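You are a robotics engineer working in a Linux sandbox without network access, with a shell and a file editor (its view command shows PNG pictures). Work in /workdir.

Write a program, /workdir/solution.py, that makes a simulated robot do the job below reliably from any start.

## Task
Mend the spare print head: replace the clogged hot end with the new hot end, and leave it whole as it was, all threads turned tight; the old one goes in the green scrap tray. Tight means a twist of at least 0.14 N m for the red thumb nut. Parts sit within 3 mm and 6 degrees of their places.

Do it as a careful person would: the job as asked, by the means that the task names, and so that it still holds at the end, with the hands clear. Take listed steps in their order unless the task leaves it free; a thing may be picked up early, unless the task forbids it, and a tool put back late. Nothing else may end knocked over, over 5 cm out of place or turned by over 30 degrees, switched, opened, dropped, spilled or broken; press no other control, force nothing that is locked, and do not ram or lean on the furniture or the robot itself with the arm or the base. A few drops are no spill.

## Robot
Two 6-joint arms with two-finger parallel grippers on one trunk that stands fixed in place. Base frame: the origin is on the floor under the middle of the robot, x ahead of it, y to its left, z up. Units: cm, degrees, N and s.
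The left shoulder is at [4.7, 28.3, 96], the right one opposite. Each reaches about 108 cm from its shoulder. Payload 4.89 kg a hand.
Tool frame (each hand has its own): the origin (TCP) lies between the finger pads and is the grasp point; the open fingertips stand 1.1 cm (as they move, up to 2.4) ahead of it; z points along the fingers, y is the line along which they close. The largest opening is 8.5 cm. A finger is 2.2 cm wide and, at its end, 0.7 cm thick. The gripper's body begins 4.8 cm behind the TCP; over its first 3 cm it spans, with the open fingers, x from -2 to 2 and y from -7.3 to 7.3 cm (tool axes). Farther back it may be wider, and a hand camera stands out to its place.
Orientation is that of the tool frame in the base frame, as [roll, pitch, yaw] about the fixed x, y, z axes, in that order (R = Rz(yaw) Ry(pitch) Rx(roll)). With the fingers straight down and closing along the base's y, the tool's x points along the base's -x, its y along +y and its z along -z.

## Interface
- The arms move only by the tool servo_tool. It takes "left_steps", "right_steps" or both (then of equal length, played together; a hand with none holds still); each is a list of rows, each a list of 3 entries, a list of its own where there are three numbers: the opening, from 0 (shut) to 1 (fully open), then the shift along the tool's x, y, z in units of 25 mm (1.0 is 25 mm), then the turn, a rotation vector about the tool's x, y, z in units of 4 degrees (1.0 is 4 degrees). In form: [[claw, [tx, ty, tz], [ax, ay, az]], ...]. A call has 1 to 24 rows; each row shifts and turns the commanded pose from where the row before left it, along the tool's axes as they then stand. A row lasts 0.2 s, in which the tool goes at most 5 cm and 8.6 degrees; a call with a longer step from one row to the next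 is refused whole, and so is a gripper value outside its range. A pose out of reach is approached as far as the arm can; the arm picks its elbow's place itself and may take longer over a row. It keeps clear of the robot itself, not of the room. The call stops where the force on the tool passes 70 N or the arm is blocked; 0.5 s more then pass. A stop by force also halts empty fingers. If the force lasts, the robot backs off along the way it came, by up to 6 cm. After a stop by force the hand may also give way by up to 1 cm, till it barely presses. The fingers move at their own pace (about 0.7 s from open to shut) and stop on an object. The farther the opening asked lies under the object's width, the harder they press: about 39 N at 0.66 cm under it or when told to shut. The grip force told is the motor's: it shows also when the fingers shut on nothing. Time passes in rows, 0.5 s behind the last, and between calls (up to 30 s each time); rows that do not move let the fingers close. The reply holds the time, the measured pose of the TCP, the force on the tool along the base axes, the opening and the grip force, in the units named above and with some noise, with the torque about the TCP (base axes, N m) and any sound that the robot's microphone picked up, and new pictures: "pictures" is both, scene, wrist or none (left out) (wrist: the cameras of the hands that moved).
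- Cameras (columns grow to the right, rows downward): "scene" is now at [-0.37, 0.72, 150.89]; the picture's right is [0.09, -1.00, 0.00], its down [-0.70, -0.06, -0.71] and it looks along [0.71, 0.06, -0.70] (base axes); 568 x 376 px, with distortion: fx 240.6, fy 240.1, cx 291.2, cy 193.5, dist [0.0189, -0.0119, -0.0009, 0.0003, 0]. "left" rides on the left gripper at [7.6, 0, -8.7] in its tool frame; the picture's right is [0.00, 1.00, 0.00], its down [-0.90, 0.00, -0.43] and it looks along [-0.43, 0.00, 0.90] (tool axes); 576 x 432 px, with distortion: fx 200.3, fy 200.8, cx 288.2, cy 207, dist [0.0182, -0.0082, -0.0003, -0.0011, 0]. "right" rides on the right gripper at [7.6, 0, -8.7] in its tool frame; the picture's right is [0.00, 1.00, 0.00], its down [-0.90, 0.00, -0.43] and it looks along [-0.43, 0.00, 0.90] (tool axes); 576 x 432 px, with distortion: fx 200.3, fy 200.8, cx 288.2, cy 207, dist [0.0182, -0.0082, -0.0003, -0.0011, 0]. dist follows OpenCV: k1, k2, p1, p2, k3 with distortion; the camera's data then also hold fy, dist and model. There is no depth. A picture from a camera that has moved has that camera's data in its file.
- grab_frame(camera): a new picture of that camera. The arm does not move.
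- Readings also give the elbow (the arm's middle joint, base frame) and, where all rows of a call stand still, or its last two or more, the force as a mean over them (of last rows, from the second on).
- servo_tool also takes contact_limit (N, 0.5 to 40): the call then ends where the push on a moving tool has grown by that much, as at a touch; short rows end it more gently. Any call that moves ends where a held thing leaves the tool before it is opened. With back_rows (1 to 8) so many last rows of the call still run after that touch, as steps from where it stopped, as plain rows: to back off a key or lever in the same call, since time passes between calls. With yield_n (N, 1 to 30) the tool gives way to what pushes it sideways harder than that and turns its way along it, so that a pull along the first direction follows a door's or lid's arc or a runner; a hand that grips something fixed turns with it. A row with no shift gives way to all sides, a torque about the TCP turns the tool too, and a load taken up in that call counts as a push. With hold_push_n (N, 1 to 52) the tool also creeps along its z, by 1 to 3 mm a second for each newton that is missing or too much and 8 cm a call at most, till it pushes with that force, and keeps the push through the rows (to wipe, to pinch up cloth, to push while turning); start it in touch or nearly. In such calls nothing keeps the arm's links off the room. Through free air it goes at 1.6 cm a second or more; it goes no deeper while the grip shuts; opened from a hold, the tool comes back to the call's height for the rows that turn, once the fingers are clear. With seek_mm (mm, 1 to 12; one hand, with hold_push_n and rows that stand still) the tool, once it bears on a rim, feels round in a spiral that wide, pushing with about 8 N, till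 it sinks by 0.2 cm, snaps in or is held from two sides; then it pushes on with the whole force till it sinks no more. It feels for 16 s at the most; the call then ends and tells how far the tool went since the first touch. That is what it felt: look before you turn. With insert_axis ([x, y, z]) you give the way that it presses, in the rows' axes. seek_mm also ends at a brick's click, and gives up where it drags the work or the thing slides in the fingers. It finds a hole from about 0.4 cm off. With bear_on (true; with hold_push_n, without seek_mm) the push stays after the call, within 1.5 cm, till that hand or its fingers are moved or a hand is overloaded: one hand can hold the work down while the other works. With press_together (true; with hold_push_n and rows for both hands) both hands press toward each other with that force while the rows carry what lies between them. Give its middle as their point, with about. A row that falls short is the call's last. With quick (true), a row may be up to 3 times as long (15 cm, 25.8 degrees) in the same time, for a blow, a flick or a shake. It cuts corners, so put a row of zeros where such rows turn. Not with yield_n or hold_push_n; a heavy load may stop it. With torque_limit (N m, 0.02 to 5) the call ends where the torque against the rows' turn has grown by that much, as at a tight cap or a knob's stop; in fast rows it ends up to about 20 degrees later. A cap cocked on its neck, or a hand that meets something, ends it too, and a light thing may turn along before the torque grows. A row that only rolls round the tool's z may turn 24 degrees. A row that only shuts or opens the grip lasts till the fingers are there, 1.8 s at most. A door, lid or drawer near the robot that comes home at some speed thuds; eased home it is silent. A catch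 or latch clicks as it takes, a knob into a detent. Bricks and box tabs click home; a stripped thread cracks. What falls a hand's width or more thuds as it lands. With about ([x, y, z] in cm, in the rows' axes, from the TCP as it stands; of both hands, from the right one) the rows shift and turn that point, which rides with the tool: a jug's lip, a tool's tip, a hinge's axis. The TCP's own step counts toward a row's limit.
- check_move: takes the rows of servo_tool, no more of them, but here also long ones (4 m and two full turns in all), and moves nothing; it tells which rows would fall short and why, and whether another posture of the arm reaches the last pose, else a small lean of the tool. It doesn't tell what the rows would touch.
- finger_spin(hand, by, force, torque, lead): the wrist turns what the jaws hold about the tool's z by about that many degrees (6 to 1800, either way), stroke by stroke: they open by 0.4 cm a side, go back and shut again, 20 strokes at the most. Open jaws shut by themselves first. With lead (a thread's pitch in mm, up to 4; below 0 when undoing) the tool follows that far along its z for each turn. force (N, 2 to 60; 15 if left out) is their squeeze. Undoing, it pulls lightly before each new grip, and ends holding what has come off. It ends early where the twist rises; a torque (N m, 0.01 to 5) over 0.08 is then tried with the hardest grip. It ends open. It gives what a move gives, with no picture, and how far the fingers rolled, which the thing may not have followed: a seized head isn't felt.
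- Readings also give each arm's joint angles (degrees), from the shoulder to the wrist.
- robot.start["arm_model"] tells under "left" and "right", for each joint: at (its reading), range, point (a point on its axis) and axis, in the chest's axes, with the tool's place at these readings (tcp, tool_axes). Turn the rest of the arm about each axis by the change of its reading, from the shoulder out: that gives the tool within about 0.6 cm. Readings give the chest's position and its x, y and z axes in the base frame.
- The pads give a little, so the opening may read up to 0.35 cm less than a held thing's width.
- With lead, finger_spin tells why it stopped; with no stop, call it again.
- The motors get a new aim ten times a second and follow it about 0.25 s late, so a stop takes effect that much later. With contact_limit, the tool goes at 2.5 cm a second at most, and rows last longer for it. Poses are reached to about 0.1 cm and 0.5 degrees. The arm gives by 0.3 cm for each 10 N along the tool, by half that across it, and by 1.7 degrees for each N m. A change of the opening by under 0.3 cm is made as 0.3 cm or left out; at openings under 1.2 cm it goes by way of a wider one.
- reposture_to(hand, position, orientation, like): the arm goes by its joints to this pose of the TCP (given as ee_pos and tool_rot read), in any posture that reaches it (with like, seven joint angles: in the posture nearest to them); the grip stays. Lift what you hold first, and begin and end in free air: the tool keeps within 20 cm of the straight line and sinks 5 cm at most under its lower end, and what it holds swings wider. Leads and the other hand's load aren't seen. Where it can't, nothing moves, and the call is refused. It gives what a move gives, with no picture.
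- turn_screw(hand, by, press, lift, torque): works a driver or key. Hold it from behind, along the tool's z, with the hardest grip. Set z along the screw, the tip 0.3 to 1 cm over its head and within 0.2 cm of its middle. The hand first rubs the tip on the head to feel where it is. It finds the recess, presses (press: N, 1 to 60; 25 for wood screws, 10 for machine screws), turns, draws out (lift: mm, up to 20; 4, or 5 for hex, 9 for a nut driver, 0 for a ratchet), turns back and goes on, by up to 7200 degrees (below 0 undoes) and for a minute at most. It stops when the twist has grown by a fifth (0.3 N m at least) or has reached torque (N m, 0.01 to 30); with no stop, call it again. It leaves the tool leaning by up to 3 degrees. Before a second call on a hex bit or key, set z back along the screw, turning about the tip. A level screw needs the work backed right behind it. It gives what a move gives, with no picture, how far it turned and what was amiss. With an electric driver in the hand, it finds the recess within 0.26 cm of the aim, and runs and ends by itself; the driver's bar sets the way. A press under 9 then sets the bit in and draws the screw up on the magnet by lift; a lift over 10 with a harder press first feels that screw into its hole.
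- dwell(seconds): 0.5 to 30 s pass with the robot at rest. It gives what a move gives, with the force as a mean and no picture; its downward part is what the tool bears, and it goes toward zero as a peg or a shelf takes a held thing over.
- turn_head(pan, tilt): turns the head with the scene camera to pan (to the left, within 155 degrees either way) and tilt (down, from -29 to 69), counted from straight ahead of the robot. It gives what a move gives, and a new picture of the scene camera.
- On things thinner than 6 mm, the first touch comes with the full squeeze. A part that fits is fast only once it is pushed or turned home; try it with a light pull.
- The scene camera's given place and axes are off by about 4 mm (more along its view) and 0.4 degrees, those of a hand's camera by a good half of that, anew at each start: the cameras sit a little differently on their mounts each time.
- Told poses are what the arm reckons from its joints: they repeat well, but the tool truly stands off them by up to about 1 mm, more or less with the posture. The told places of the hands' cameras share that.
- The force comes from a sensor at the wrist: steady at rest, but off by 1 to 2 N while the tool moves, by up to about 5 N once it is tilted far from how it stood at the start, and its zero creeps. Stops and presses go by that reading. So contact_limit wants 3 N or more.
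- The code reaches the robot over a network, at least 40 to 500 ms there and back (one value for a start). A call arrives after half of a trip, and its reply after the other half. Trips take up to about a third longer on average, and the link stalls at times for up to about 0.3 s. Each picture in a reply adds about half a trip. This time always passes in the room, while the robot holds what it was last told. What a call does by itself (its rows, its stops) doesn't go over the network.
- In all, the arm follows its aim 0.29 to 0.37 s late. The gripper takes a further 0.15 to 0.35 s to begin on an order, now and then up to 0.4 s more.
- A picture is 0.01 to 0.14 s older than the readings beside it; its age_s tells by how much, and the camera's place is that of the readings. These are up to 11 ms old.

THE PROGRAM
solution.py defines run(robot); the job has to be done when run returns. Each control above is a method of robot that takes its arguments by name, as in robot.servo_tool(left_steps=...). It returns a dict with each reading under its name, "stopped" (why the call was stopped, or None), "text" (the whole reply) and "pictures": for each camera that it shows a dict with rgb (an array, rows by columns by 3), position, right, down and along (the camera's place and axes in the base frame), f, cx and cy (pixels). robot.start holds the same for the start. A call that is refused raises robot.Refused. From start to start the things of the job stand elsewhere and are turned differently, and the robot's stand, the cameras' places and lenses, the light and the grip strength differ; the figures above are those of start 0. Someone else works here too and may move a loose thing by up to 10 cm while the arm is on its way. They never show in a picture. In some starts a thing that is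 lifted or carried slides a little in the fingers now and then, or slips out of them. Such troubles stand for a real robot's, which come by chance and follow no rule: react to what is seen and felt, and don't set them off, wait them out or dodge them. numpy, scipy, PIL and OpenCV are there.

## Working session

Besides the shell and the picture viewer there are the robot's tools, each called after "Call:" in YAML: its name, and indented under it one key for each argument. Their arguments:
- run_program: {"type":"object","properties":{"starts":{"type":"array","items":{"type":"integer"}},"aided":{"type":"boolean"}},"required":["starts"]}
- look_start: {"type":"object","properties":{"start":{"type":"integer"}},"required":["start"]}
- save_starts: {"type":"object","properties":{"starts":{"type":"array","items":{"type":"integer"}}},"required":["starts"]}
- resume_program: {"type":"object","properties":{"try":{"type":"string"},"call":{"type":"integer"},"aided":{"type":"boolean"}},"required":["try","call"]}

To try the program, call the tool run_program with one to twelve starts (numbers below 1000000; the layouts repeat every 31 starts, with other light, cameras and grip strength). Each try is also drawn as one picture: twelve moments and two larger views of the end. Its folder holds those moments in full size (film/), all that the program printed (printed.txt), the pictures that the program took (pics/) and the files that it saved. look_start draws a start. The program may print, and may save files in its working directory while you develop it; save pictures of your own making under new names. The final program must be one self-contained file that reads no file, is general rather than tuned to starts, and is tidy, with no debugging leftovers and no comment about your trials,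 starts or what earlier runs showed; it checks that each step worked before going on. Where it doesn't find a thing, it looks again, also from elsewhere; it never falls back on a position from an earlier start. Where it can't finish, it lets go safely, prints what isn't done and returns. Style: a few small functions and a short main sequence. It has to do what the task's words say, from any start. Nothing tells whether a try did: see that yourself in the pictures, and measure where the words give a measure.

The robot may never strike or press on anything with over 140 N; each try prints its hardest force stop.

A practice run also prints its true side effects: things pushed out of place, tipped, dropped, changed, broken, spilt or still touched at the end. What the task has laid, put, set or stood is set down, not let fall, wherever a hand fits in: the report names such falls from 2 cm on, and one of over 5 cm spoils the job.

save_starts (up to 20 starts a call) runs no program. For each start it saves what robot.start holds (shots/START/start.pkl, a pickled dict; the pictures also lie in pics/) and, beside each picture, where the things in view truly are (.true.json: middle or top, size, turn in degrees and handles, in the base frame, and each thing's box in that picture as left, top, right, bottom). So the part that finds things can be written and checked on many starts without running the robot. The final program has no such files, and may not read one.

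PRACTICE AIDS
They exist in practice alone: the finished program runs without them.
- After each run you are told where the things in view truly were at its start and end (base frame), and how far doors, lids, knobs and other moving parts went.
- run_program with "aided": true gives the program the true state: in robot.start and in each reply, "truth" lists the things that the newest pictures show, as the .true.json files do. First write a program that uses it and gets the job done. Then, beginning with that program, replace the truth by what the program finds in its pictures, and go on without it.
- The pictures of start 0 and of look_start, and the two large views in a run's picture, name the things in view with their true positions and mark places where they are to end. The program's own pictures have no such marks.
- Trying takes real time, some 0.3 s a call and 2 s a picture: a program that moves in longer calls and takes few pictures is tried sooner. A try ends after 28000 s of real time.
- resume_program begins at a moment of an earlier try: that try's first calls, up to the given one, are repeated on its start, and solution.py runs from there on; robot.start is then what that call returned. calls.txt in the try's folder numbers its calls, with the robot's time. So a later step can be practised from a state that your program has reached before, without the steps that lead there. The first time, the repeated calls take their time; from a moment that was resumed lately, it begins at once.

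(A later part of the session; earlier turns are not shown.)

```bash
cd /workdir; grep -n "back in" -B25 -A30 src/*.py | head -150
```

```text
src/f_steps.py-221-    log('seat', item.part.name, arm.pos - home)  #DBG
src/f_steps.py-222-    if arm.pos[2] > home[2] + entry / 2:
src/f_steps.py-223-        arm.press([arm.row()] * 24, 8, seek_mm=3)
src/f_steps.py-224-        log('seek', item.part.name, arm.pos - home)  #DBG
src/f_steps.py-225-    elif arm.pos[2] > home[2] + 0.12:
src/f_steps.py-226-        arm.press([arm.row()] * 10, 8)
src/f_steps.py-227-        log('push', item.part.name, arm.pos - home)  #DBG
src/f_steps.py-228-    if not -0.45 < arm.pos[2] - home[2] < 0.15 + entry / 5:
src/f_steps.py-229-        raise Trouble('the %s does not go into its seat' % item.part.name)
src/f_steps.py-230-    item.place, arm.load = None, None
src/f_steps.py-231-    release(work, item.part.opening)
src/f_steps.py-232-
src/f_steps.py-233-
src/f_steps.py-234-def bring_to_seat(work, item):
src/f_steps.py-235-    """Take a part from the bench and hold it over its seat, knowing just where both are."""
src/f_steps.py-236-    arm = work.arm
src/f_steps.py-237-    bring_near(work)
src/f_steps.py-238-    grip = serving_grip(work, item)
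src/f_steps.py-239-    if grip is None:
src/f_steps.py-240-        raise Trouble('no grip takes the %s to the head' % item.part.name)
src/f_steps.py-241-    item.failed += ('upright',)
src/f_steps.py-242-    log('grip', item.part.name, grip)  #DBG
src/f_steps.py-243-    grasp(work, item, grip, slack=0.6)
src/f_steps.py-244-    item.held.origin += load_error(arm, arm.view()) @ arm.rot
src/f_steps.py-245-    rise(work)
src/f_steps.py:246:    for back in (0.0, 1.2):     # from right above, the load may hide one of the head's screws
src/f_steps.py-247-        carry(work, work.seat(item) - np.r_[back * unit(arm.yaw), 0])
src/f_steps.py-248-        view = arm.view()
src/f_steps.py-249-        if np.linalg.norm(load_error(arm, view)) > 0.17:
src/f_steps.py-250-            raise Trouble('the %s has slid in the fingers' % item.part.name)
src/f_steps.py-251-        head = follow_head(view, work.head, 0.9)
src/f_steps.py-252-        log('follow', back, None if head is None else head - work.head, best_match.scores)  #DBG
src/f_steps.py-253-        if head is not None:
src/f_steps.py-254-            work.head = head
src/f_steps.py-255-            return
src/f_steps.py-256-    raise Trouble('the print head is not where it was')
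src/f_steps.py-257-
src/f_steps.py-258-
src/f_steps.py-259-def put_on(work, item):
src/f_steps.py-260-    """Seat a part on the head and feel that it is there; turn a nut tight."""
src/f_steps.py-261-    if item.place is not None:
src/f_steps.py-262-        fetch(work, item)
src/f_steps.py-263-        if item is work.shroud:
src/f_steps.py-264-            put_on(work, work.new_end)      # it must still sit right when it gets covered
src/f_steps.py-265-        bring_to_seat(work, item)
src/f_steps.py-266-        seat_load(work)
src/f_steps.py-267-    bring_near(work)
src/f_steps.py-268-    low, high = (-THREAD - 0.12, 0.4) if item.part is NUT else (-0.15, 0.1)
src/f_steps.py-269-    if not low < height_error(work, item) < high:
src/f_steps.py-270-        item.place = work.seat(item)
src/f_steps.py-271-        raise Trouble('the %s does not sit right' % item.part.name)
src/f_steps.py-272-    if item.part is NUT:
src/f_steps.py-273-        tighten(work, item)
src/f_steps.py-274-
src/f_steps.py-275-
src/f_steps.py-276-def attempt(work, step, *args, tries=12):
```

```bash
cd /workdir; cat build.sh; cat dev/ed.py; wc -l src/*
```

```text
#!/bin/bash
cd /workdir
if [ "$1" = final ]; then cat src/[a-f]_*.py | grep -v '#DBG$' > solution.py; else cat src/[a-f]_*.py dev/wrap.py > solution.py; fi
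python -m py_compile solution.py && wc -l solution.py
def sub(f,a,b):
    f='/workdir/src/'+f if '/' not in f else f
    s=open(f).read(); assert s.count(a)==1,(f,s.count(a),a); open(f,'w').write(s.replace(a,b))
def span(f,a,b,new):
    f='/workdir/src/'+f
    s=open(f).read(); i=s.index(a); j=s.index(b,i+1) if b else len(s); open(f,'w').write(s[:i]+new+s[j:])
A,B,C,D,E,F='a_head.py','b_arm.py','c_view.py','d_parts.py','e_job.py','f_steps.py'
   52 src/a_head.py
  177 src/b_arm.py
  319 src/c_view.py
  115 src/d_parts.py
  474 src/e_job.py
  307 src/f_steps.py
 1444 total
```

```bash
cd /workdir; cat src/a_head.py src/b_arm.py src/c_view.py
```

```text
"""Swap the hot end of the spare print head.

Lengths are in cm and angles in degrees. A part's pose is [x, y, z, yaw] in the base frame,
z being the level that it stands on.
"""
from dataclasses import dataclass, replace
from itertools import product

import cv2
import numpy as np
from scipy.optimize import least_squares
from scipy.spatial.transform import Rotation


class Trouble(Exception):
    """A step did not work out."""


# ---------------------------------------------------------------- geometry

def wrap(angle, period=360.0):
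    return (angle + period / 2) % period - period / 2


def heading(vector):
    return np.degrees(np.arctan2(vector[1], vector[0]))


def unit(yaw):
    return np.array([np.cos(np.radians(yaw)), np.sin(np.radians(yaw)), 0.0])


def turned(rotvec):
    return Rotation.from_rotvec(rotvec, degrees=True).as_matrix()


def placed(pose, points):
    """Points of a part, in the base frame."""
    return np.asarray(points, float) @ turned([0, 0, pose[3]]).T + pose[:3]


def at_height(point, z):
    return np.array([point[0], point[1], z])


def at_level(pose, z):
    return np.array([pose[0], pose[1], z, pose[3]])


def gap(a, b):
    return float(np.hypot(a[0] - b[0], a[1] - b[1]))


# ---------------------------------------------------------------- arm
# The hand's yaw points to its camera. It tilts in two ways: a lean points the fingers away from
# the shoulder, a pitch points them toward the camera's side, which keeps the pads upright.

OPEN = 8.5
FINGERTIP = 2.42        # how far the tips stand ahead of the TCP on a narrow grip
WRIST_LIMIT = 168.0
REACH_RESERVE, LEAST_RESERVE = 1.2, 0.5
MAX_LEAN = 40
GIVE = np.array([0.03, 0.03, 0.055])    # how far the hand yields to each newton
UP = np.array([0.0, 0.0, 1.0])


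class Arm:
    """One arm, moved to absolute poses."""

    def __init__(self, robot, side):
        self.robot, self.side = robot, side
        self.sign = 1 if side == 'left' else -1
        self.base = np.array([6.0, 42.0 * self.sign, 96.0])
        self.mount = np.zeros(6)
        self.load = None
        self.read(robot.start)
        camera = View(robot.start['pictures'][side])
        self.tcp_from_camera = (self.pos - camera.told_place) @ camera.told_axes
        self.opening, self.idle_force = min(self.width, OPEN), self.force
        self.aim, self.aim_rot, self.lean, self.pitch = self.pos, self.rot, 0.0, 0.0

    def read(self, reply):
        self.reply = reply
        self.pos = np.array(reply[self.side + '_ee_pos'], float)
        self.rot = Rotation.from_euler('xyz', reply[self.side + '_tool_rot'], degrees=True).as_matrix()
        self.width, self.force = reply[self.side + '_width'], np.array(reply[self.side + '_force'])

    @property
    def yaw(self):
        return heading(self.aim_rot[:, 0] + np.cross(UP, self.aim_rot[:, 1]))

    @property
    def load_pose(self):
        return np.r_[self.pos + self.rot @ self.load.held.origin, self.yaw - self.load.turn]

    def load_depth(self, rot):
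        """How far the load reaches below the TCP with the hand turned like this."""
        return -(self.load.held.points(self.load.part.corners) @ rot[2]).min()

    def azimuth(self, points):
        """Direction of the arm's plane with the wrist over these points."""
        x, y, _ = np.moveaxis(points[..., :3] - self.base, -1, 0)
        return np.degrees(np.arctan2(y, x) + self.sign * np.arcsin(13.4 / np.maximum(np.hypot(x, y), 20)))

    def wrist(self, points, yaw):
        """Angle of the last joint; it grows as the tool turns clockwise."""
        return wrap(self.azimuth(points) + 180 - yaw)

    def yaw_at(self, point, wrist):
        return self.azimuth(point) + 180 - wrist

    def allowed(self, point, yaw):
        return self.yaw_at(point, np.clip(self.wrist(point, yaw), -WRIST_LIMIT, WRIST_LIMIT))

    def handier(self, point, yaw):
        return min((yaw, yaw + 180), key=lambda choice: abs(self.wrist(point, choice)))

    def rotation(self, point, yaw, lean=0.0, pitch=0.0):
        slant = pitch * unit(yaw) + (lean * unit(self.azimuth(point)) if lean else 0)
        return turned(np.cross(slant, UP)) @ turned([0, 0, yaw]) @ np.diag([1.0, -1.0, -1.0])

    def reserve(self, points, fingers=-UP):
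        """How much farther the arm could stretch with the TCP at these points."""
        wrist = points - 24.2 * fingers
        plane = np.radians(self.azimuth(wrist))
        x, y, z = np.moveaxis(wrist - self.base, -1, 0)
        lean = np.arctan2(np.cos(plane) * fingers[0] + np.sin(plane) * fingers[1], -fingers[2])
        return 81.7 - np.hypot(np.cos(plane) * x + np.sin(plane) * y - 10 * np.cos(lean), z - 10 * np.sin(lean))

    def aim_at(self, point, height, yaw=0.0, pitch=0.0, reserve=REACH_RESERVE):
        """The TCP and the least lean with which the fingers point at a point from this much higher."""
        for lean in range(MAX_LEAN + 1):
            fingers = self.rotation(point, yaw, lean, pitch)[:, 2]
            tcp = point[:3] + height * fingers / fingers[2]
            if self.reserve(tcp, fingers) >= reserve:
                break
        return tcp, lean

    def row(self, shift=(0, 0, 0), turn=(0, 0, 0)):
        return [self.opening / OPEN, [float(v) / 2.5 for v in shift], [float(v) / 4 for v in turn]]

    def play(self, rows, **options):
        """Run rows and keep track of the commanded pose. True if the robot stopped early."""
        for first in range(0, len(rows), 24):
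            batch = rows[first:first + 24]
            try:
                self.read(self.robot.servo_tool(**{self.side + '_steps': batch}, **options))
            except self.robot.Refused as refusal:
                raise Trouble('a move was refused: %s' % refusal)
            for _, shift, turn in batch:
                self.aim = self.aim + self.aim_rot @ shift * 2.5
                self.aim_rot = self.aim_rot @ turned(np.multiply(turn, 4))
            self.robot.note('aim', self.aim - self.pos)  #DBG
            if self.reply['stopped'] or np.linalg.norm(self.aim - self.pos) > 0.6:
                self.aim, self.aim_rot = self.pos, self.rot
            self.check_load()
            if self.reply['stopped']:
                return True
        return False

    def check_load(self):
        item = self.load
        if item and (self.width < 0.8 or 'left the tool' in str(self.reply['stopped'])):
            item.place, self.load = self.load_pose, None
            raise Trouble('the %s slipped out of the fingers' % item.part.name)

    def rows_to(self, point, yaw, step):
        """Rows that go straight to the point; the wrist rolls first unless that would tip a load."""
        roll = self.wrist(point, yaw) - self.wrist(self.aim, self.yaw)
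        tips_load = self.load and self.aim_rot[2, 2] > -0.999 and abs(roll) < 160
        rolls = int(np.ceil(abs(roll) / 23.5)) if abs(roll) > 8 and not tips_load else 0
        rows = [self.row(turn=(0, 0, roll / rolls)) for _ in range(rolls)]
        rot = self.aim_rot @ turned([0, 0, roll if rolls else 0])
        turn = Rotation.from_matrix(rot.T @ self.rotation(point, yaw, self.lean, self.pitch)).as_rotvec(degrees=True)
        shift = point - self.aim
        count = max(int(np.ceil(np.linalg.norm(shift) / step)), int(np.ceil(np.linalg.norm(turn) / 8)), 1)
        for _ in range(count):
            rows.append(self.row(rot.T @ shift / count, turn / count))
            rot = rot @ turned(turn / count)
        return rows

    def move(self, rows, **options):
        """Run rows, and take what the tool then stands off its aim into account for the next move."""
        stopped = self.play(rows, **options)
        lag = Rotation.from_matrix(self.aim_rot.T @ self.rot).as_rotvec(degrees=True)
        self.aim = self.pos if np.linalg.norm(self.aim - self.pos) > 0.15 else (self.aim + self.pos) / 2
        self.aim_rot = self.aim_rot @ turned(lag / 2)
        return stopped

    def go(self, point, yaw=None, lean=0.0, pitch=0.0, step=3.5):
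        """Move through free air; without a yaw the hand keeps its orientation."""
        if yaw is not None:
            self.lean, self.pitch = lean, pitch
        if self.move(self.rows_to(point, self.yaw if yaw is None else yaw, step)):
            raise Trouble('the %s arm was stopped: %s' % (self.side, self.reply['stopped']))

    def edge_to(self, point, yaw, lean):
        """Move slowly where something tall may stand in the way, and rise from whatever is touched."""
        self.lean, self.pitch = lean, 0.0
        if self.move(self.rows_to(point, yaw, 3.5), contact_limit=8.0, torque_limit=0.5):
            log('edge touch', self.pos, self.reply['stopped'])  #DBG
            self.play([self.row(2.0 * self.aim_rot[2])] * 3)

    def feel(self, point, step=0.12, limit=3.5):
        """Move gently. True if something was touched on the way."""
        return self.move(self.rows_to(point, self.yaw, step), contact_limit=limit)

    def press(self, rows, force, **options):
        """Run rows while pushing down, then ease off. Tells why the robot stopped early, if it did."""
        if self.pitch:
            options['insert_axis'] = (-self.aim_rot[2]).tolist()
        self.play(rows, hold_push_n=force, **options)
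        reason = self.reply['stopped']
        self.aim, self.aim_rot = self.pos - GIVE * self.force, self.rot
        self.go(self.pos)
        return reason

    def fingers(self, opening):
        self.opening = opening
        self.play([self.row()])
        return self.width

    def view(self):
        """Take a picture. Its camera also tells where the hand has come to rest."""
        view = View(self.robot.grab_frame(camera=self.side)['pictures'][self.side], self.mount, self.width)
        log('drift', view.told_place + view.told_axes @ self.tcp_from_camera - self.pos, 'aim', self.aim - self.pos)  #DBG
        self.pos = view.told_place + view.told_axes @ self.tcp_from_camera
        return view


# ---------------------------------------------------------------- pictures

WOOD = np.array([1.05, 1.01, 0.94])
SPOT = cv2.getStructuringElement(cv2.MORPH_ELLIPSE, (5, 5))


def ramp(value, zero, one):
    return np.clip((value - zero) / (one - zero), 0, 1)


def local_mean(image, sigma):
    return cv2.GaussianBlur(image, (0, 0), sigma)


def balanced(rgb):
    """The picture without the colour cast of its camera and light: pale things get the tint of pale wood."""
    pixels = rgb[:len(rgb) // 2].reshape(-1, 3)
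    pale = pixels[(pixels.min(1) > 0.6 * pixels.max(1)) & (pixels.max(1) > 50) & (pixels.max(1) < 250)]
    tints = np.vstack([pale / pale.mean(1, keepdims=True), [WOOD] * 1000])
    return np.float32(rgb * (WOOD / np.median(tints, 0)))


def channels(rgb):
    """Maps of what each pixel looks like, little affected by the light."""
    rgb = balanced(rgb)
    r, g, b = cv2.split(rgb / (rgb.sum(2, keepdims=True) + 12))
    grey, peak = rgb.mean(2), rgb.max(2)
    shade = peak / np.percentile(peak[:len(peak) // 2], 80)
    closed, opened = (cv2.morphologyEx(grey, way, SPOT) for way in (cv2.MORPH_CLOSE, cv2.MORPH_OPEN))
    return {
        'grey': grey,
        'brass': g - b,
        'blueness': ramp((rgb[..., 2] - rgb[..., :2].mean(2)) / (rgb[..., 2] + 100), 0.08, 0.28),
        'red': ramp(r - g, 0.11, 0.2) * ramp(g - b, 0.15, 0.09),
        'yellow': ramp(g - b, 0.07, 0.13) * ramp(r - g, -0.08, -0.02) * ramp(r - 2 * g + b, 0.0, -0.04),
        'green': ramp(g - np.maximum(r, b), 0.08, 0.16),
        'blue': ramp(b - r, 0.09, 0.19) * ramp(g - r, -0.01, 0.04),
        'brown': (ramp(r - b, 0.05, 0.11) * ramp(abs(r - g - 0.08), 0.11, 0.06)
                  * ramp(local_mean(shade, 1.5), 0.6, 0.45)),
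        'dark': ramp(shade, 0.5, 0.3),
        'ribbed': ramp(cv2.morphologyEx((closed - opened) / (closed + 25), cv2.MORPH_OPEN, SPOT), 0.05, 0.18),
    }


class View:
    """A picture with its camera; mount corrects the camera's told place and axes."""

    def __init__(self, picture, mount=np.zeros(6), finger_gap=None):
        u, _, vt = np.linalg.svd(np.array([picture['right'], picture['down'], picture['along']]).T)
        self.told_axes, self.told_place = u @ vt, np.array(picture['position'], float)
        self.focal = np.array([picture['f'], picture.get('fy', picture['f'])])
        self.centre = np.array([picture['cx'], picture['cy']])
        self.dist = picture.get('dist', [0] * 5)
        self.mount = mount
        self.rgb = picture['rgb']
        self.maps = channels(self.rgb)
        rows, columns = np.indices(self.rgb.shape[:2])
        across, down = (columns - self.centre[0]) / self.focal[0], (rows - self.centre[1]) / self.focal[1]
        clear = np.ones(rows.shape, bool)
        if finger_gap is not None:
            clear = (down < 0.06) | ((abs(across) < finger_gap / 28) & (down < 0.55))
        self.maps['clear'] = clear.astype(np.float32)

    @property
    def place(self):
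        return self.told_place + self.told_axes @ self.mount[:3]

    def pixels(self, points):
        local = (np.asarray(points, float) - self.place) @ self.told_axes @ turned(self.mount[3:])
        depth = np.maximum(local[..., 2], 1e-3)
        x, y = np.clip(local[..., 0] / depth, -1.9, 1.9), np.clip(local[..., 1] / depth, -1.9, 1.9)
        k1, k2, p1, p2, k3 = self.dist
        r2 = x * x + y * y
        bulge = 1 + r2 * (k1 + r2 * (k2 + r2 * k3))
        bent = [x * bulge + 2 * p1 * x * y + p2 * (r2 + 2 * x * x), y * bulge + 2 * p2 * x * y + p1 * (r2 + 2 * y * y)]
        return np.stack(bent, -1) * self.focal + self.centre

    def sample(self, image, points):
        """An image's values at a grid of points in space; zero outside the picture."""
        return cv2.remap(image, self.pixels(points).astype(np.float32), None, cv2.INTER_LINEAR)

    def shows(self, points):
        return self.sample(self.maps['clear'], np.reshape(points, (1, -1, 3))).min() > 0.99

    def hide(self, corners):
        cv2.fillConvexPoly(self.maps['clear'], cv2.convexHull(np.int32(self.pixels(corners))), 0)


def grid(half, cell):
    """A level square of points about the origin."""
    steps = np.arange(-round(half / cell), round(half / cell) + 1) * cell
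    x, y = np.meshgrid(steps, steps)
    return np.stack([x, y, np.zeros_like(x)], -1)


def box(x0, x1, half_width):
    return lambda x, y: (x > x0) & (x < x1) & (abs(y) < half_width)


def disc(radius, centre=0.0):
    return lambda x, y: np.hypot(x - centre, y) < radius


def between(inner, outer):
    return lambda x, y: outer(x, y) & ~inner(x, y)


def covered(shape, pose, field):
    """Which points of a field a shape covers at this pose."""
    local = (field - pose[:3]) @ turned([0, 0, pose[3]])
    return shape(local[..., 0], local[..., 1])


def cuboid(xs, ys, zs):
    return np.array([[x, y, z] for x in xs for y in ys for z in zs], float)


def prism(radius, zs):
    return np.array([radius * unit(yaw) + UP * z for yaw in range(18, 360, 36) for z in zs])


def drawing(view, solids, field):
    """What a picture, laid on a level field, would show of some (paint, corners) solids."""
    image = np.zeros((3 * len(field), 3 * len(field), len(solids[0][0])), np.uint8)
    cell = (field[0, 1, 0] - field[0, 0, 0]) / 3
    for paint, corners in sorted(solids, key=lambda solid: -np.linalg.norm(solid[1].mean(0) - view.place)):
        rays = corners - view.place
        flat = view.place + rays * (field[0, 0, 2] - view.place[2]) / rays[:, 2:] - field[0, 0]
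        outline = cv2.convexHull(np.int32((flat[:, :2] / cell + 1) * 16))
        cv2.fillConvexPoly(image, outline, [255 * share for share in paint], shift=4)
    return cv2.resize(image, field.shape[:2], interpolation=cv2.INTER_AREA) / np.float32(255)


CELL = 0.04


def best_match(view, channel, pattern, near, reach, sharpen=lambda patch: patch):
    """How well a picture matches a square pattern on near's level, and where."""
    patch = view.sample(view.maps[channel], grid(reach + len(pattern) // 2 * CELL, CELL) + near)
    match = cv2.matchTemplate(sharpen(patch), sharpen(pattern), cv2.TM_CCOEFF_NORMED)
    offsets = grid(len(match) // 2 * CELL, CELL)
    peak = offsets[np.unravel_index(match.argmax(), match.shape)]
    weight = np.maximum(match - match.max() + 0.08, 0) * (np.linalg.norm(offsets - peak, axis=-1) < 0.2)
    point = near + (offsets * weight[..., None]).sum((0, 1)) / weight.sum()
    best_match.scores = (getattr(best_match, 'scores', []) + [round(float(match.max()), 2)])[-4:]  #DBG
    return match.max() if np.abs(peak).max() < reach - 0.1 else 0.0, point


def ring_finder(size, threshold, *looks):
    """Makes a function that finds the middle of a level ring close to a point.

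    Each of the ring's looks is (channel, inner radius, outer radius, value around it).
    """
    def find_ring(view, near, reach):
        radius = np.linalg.norm(grid(size, CELL), axis=-1)
        blur = 0.9 * np.linalg.norm(near - view.place) / view.focal[0] / CELL
        matches = []
        for channel, inner, outer, around in looks:
            pattern = np.float32(np.select([radius < inner, radius < outer], [0, 1], around))
            matches.append(best_match(view, channel, local_mean(pattern, blur), near, reach))
        score, point = max(matches, key=lambda match: match[0])
        return point if score > threshold and view.shows(point + grid(0.3, 0.3)) else None
    return find_ring


def fit_rings(finder, model, least):
    """Makes a function that corrects a part's pose from the rings at these points of it."""
    def refine(view, pose, reach):
        pairs = [(mark, finder(view, placed(pose, mark), reach)) for mark in model]
        pairs = [pair for pair in pairs if pair[1] is not None]
        while len(pairs) >= least:
            marks, seen = np.array(pairs).transpose(1, 0, 2)
            ideal, real = ((points - points.mean(0)) @ [1, 1j, 0] for points in (placed(pose, marks), seen))
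            ratio = np.vdot(ideal, real) / np.vdot(ideal, ideal) if len(pairs) > 1 else 1.0
            size = np.clip(abs(ratio), 0.94, 1.06) if len(pairs) > 2 else 1.0      # the distance may be a little off
            errors = abs(real - ideal * size * ratio / abs(ratio))
            fit_rings.last = len(pairs), errors.max(), abs(ratio)  #DBG
            if errors.max() < (0.22 if len(pairs) != 3 else 0.12):
                fit = pose + [0, 0, 0, np.angle(ratio, deg=True)]
                return np.r_[fit[:3] + (seen - placed(fit, marks)).mean(0), fit[3]]
            pairs.pop(errors.argmax())
        return None
    return refine


def fit_blue_block(view, pose, reach):
    """Correct the new hot end's place from the outline of its blue block."""
    corners = placed(pose, BLOCK)
    middle = corners.mean(0)
    pattern = drawing(view, [((1,), corners)], grid(2.32, CELL) + middle)
    score, point = best_match(view, 'blueness', local_mean(pattern, 1.3), middle, reach,
                              lambda image: local_mean(image, 0.8) - local_mean(image, 6.0))
    return np.r_[pose[:3] + point - middle, pose[3]] if score > 0.35 else None


def candidates(view, part, near, reach, cell, margin=0.0):
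    """Poses within reach of a point where the picture looks like the part, the likeliest first."""
    field = grid(reach + part.radius, cell) + near[:3]
    layers = [view.sample(view.maps[colour.split()[-1]] * view.maps['clear'], field + [0, 0, height])
              for colour, height, _ in part.patches]
    yaws = np.arange(0, part.period, 5 if reach < 20 else 10)
    scores = []
    for yaw in yaws:
        score = 1.0
        for layer, (colour, _, shape) in zip(layers, part.patches):
            kernel = np.float32(covered(shape, [0, 0, 0, yaw], grid(part.radius, cell)))
            share = np.clip(cv2.filter2D(layer, -1, kernel / kernel.sum()), 0, 1)
            score = score * ((1 - share) ** 2 if colour.startswith('no ') else share)
        scores.append(score ** (1 / len(layers)))
    best, best_yaw = np.max(scores, 0), yaws[np.argmax(scores, 0)]
    best[np.linalg.norm(field - near[:3], axis=-1) > reach] = 0
    found = []
    while best.max() > part.threshold + margin and len(found) < 4:
        index = np.unravel_index(best.argmax(), best.shape)
        yaw = near[3] + wrap(best_yaw[index] - near[3], part.period)
        found.append((best.max() - part.homing * gap(field[index], near), np.r_[field[index], yaw]))
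        best[np.linalg.norm(field - field[index], axis=-1) < part.radius * 0.7] = 0
    log('cand', part.name, [(round(float(s), 2), np.round(p, 1).tolist()) for s, p in found[:3]])  #DBG
    return [pose for _, pose in sorted(found, key=lambda entry: -entry[0])]


@dataclass
class Lie:
    """Where a loose part is and how it is turned, in all three axes."""
    origin: np.ndarray
    axes: np.ndarray

    @property
    def pose(self):
        return np.r_[self.origin, heading(self.axes[:, 0])]

    @property
    def toppled(self):
        return self.axes[2, 2] < 0.7

    def points(self, local):
        return self.origin + np.asarray(local) @ self.axes.T


FACES = [turned(turn) for turn in ([0, 0, 0], [90, 0, 0], [180, 0, 0], [0, 90, 0])]


def patch_in_space(views, part, near):
    """The middle of the space that shows the part's main colour in all pictures."""
    space = np.vstack([grid(part.radius * 0.75, 0.25) + near[:3] + UP * z for z in np.arange(0, 8.5, 0.25)])
    hull = np.prod([view.sample(view.maps[part.colours[0]] * view.maps['clear'], space) for view in views], 0)
    return (space * hull[..., None]).sum((0, 1)) / hull.sum() if hull.sum() > 15 else None


def fit_lie(views, part, near):
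    """Fit a part's solids to its colours in pictures from several sides; None if they do not match."""
    spot = patch_in_space(views[1:], part, near)
    if spot is None:
        return None
    anchor = np.average([corners.mean(0) for _, corners in part.solids], 0,
                        [paint[0] * np.ptp(corners, axis=0).prod() for paint, corners in part.solids])
    field = grid(part.radius, part.radius / 26) + spot
    clear = np.array([view.sample(view.maps['clear'], field)[..., None] for view in views])
    seen = clear * [np.dstack([view.sample(view.maps[colour], field) for colour in part.colours]) for view in views]
    trust = [0.35 if colour == 'ribbed' else 1.0 for colour in part.colours]

    def lie_of(values):
        axes = turned(25 * values[3:])
        return Lie(spot + values[:3] - axes @ anchor, axes)

    def drawn(values):
        lie = lie_of(values)
        solids = [(paint, lie.points(corners)) for paint, corners in part.solids]
        return clear * [np.atleast_3d(drawing(view, solids, field)) for view in views]

    def misfit(values):
        sunk = max(near[2] - lie_of(values).points(part.corners)[:, 2].min(), 0)
        return np.r_[local_mean(np.vstack((drawn(values) - seen) * trust), 1.0).ravel(), 10 * sunk]

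    def settle(values, steps):
        for step in steps:
            nudges = step * np.eye(6)
            slopes = np.array([misfit(values + nudge) - misfit(values - nudge) for nudge in nudges]) / (2 * step)
            values = values - np.linalg.solve(slopes @ slopes.T + np.eye(6), slopes @ misfit(values))
        return values

    def cost(values):
        return np.sum(misfit(values) ** 2)

    fits = []
    for face in FACES:
        turns = Rotation.from_matrix([turned([0, 0, yaw]) @ face for yaw in range(0, 360, 24)]).as_rotvec(degrees=True)
        rough = [settle(values, (0.4, 0.3)) for values in sorted(np.insert(turns / 25, [0] * 3, 0, 1), key=cost)[:6]]
        fits += [settle(values, (0.3, 0.2, 0.2, 0.15, 0.1, 0.1)) for values in sorted(rough, key=cost)[:2]]
    best = min(fits, key=cost)
    image = drawn(best)
    close = np.array([cv2.dilate(layers.max(2), np.ones((7, 7)))[..., None] for layers in image])
    overlap = (np.minimum(image, seen) * close).sum((0, 1, 2)) / ((np.maximum(image, seen) * close).sum((0, 1, 2)) + 1)
    fit_lie.last = field, image, lie_of(best), overlap, np.array([cost(fit) for fit in fits]).reshape(-1, 2).min(1)  #DBG
    log('fit', part.name, overlap, lie_of(best).points(part.corners.mean(0)), 'up', lie_of(best).axes[:, 2], fit_lie.last[-1])  #DBG
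    lie = lie_of(best)
    hover = lie.points(part.corners)[:, 2].min() - near[2]
    lie.origin[2] -= hover if hover < 0.35 else 0
    if part.two_sided and lie.axes[2, 2] < 0:
        lie = Lie(lie.points(UP * part.height), lie.axes * [1, -1, -1])
    return lie if all(overlap > part.overlaps) else None


def bare_bench(view, head, field):
    """Which points of a level field the picture shows, and which of them are bare bench."""
    rgb = view.sample(local_mean(np.float32(view.rgb), 1.0), field)
    seen = view.sample(view.maps['clear'], field) > 0.99
    around = seen & covered(between(box(-9.5, 6.2, 6.2), box(-13.5, 10.2, 10.2)), head, field)
    tint = rgb / (rgb.sum(2, keepdims=True) + 12)
    light = np.log(rgb.sum(2) + 12)
    tone = light + 7 * (tint[..., 0] - tint[..., 2])     # the wood is lighter and warmer than the floor
    usual = np.percentile(tone[around], 65)
    coloured = np.abs(tint - np.median(tint[around & (abs(tone - usual) < 0.1)], 0)).max(2) > 0.05
    steps = cv2.morphologyEx(np.dstack([tone / 0.15, light / 0.19]), cv2.MORPH_GRADIENT, np.ones((3, 3)))
    plain = seen & ~coloured & (steps.max(2) < 1) & (tone > usual - 0.45)
    count, labels = cv2.connectedComponents(cv2.erode(np.uint8(plain), np.ones((2, 2))), connectivity=4)
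    votes = np.bincount(labels[around & (labels > 0) & (tone > usual - 0.15)], minlength=count)
    return seen, np.isin(labels, np.flatnonzero(votes > 0.1 * votes.sum()))
```

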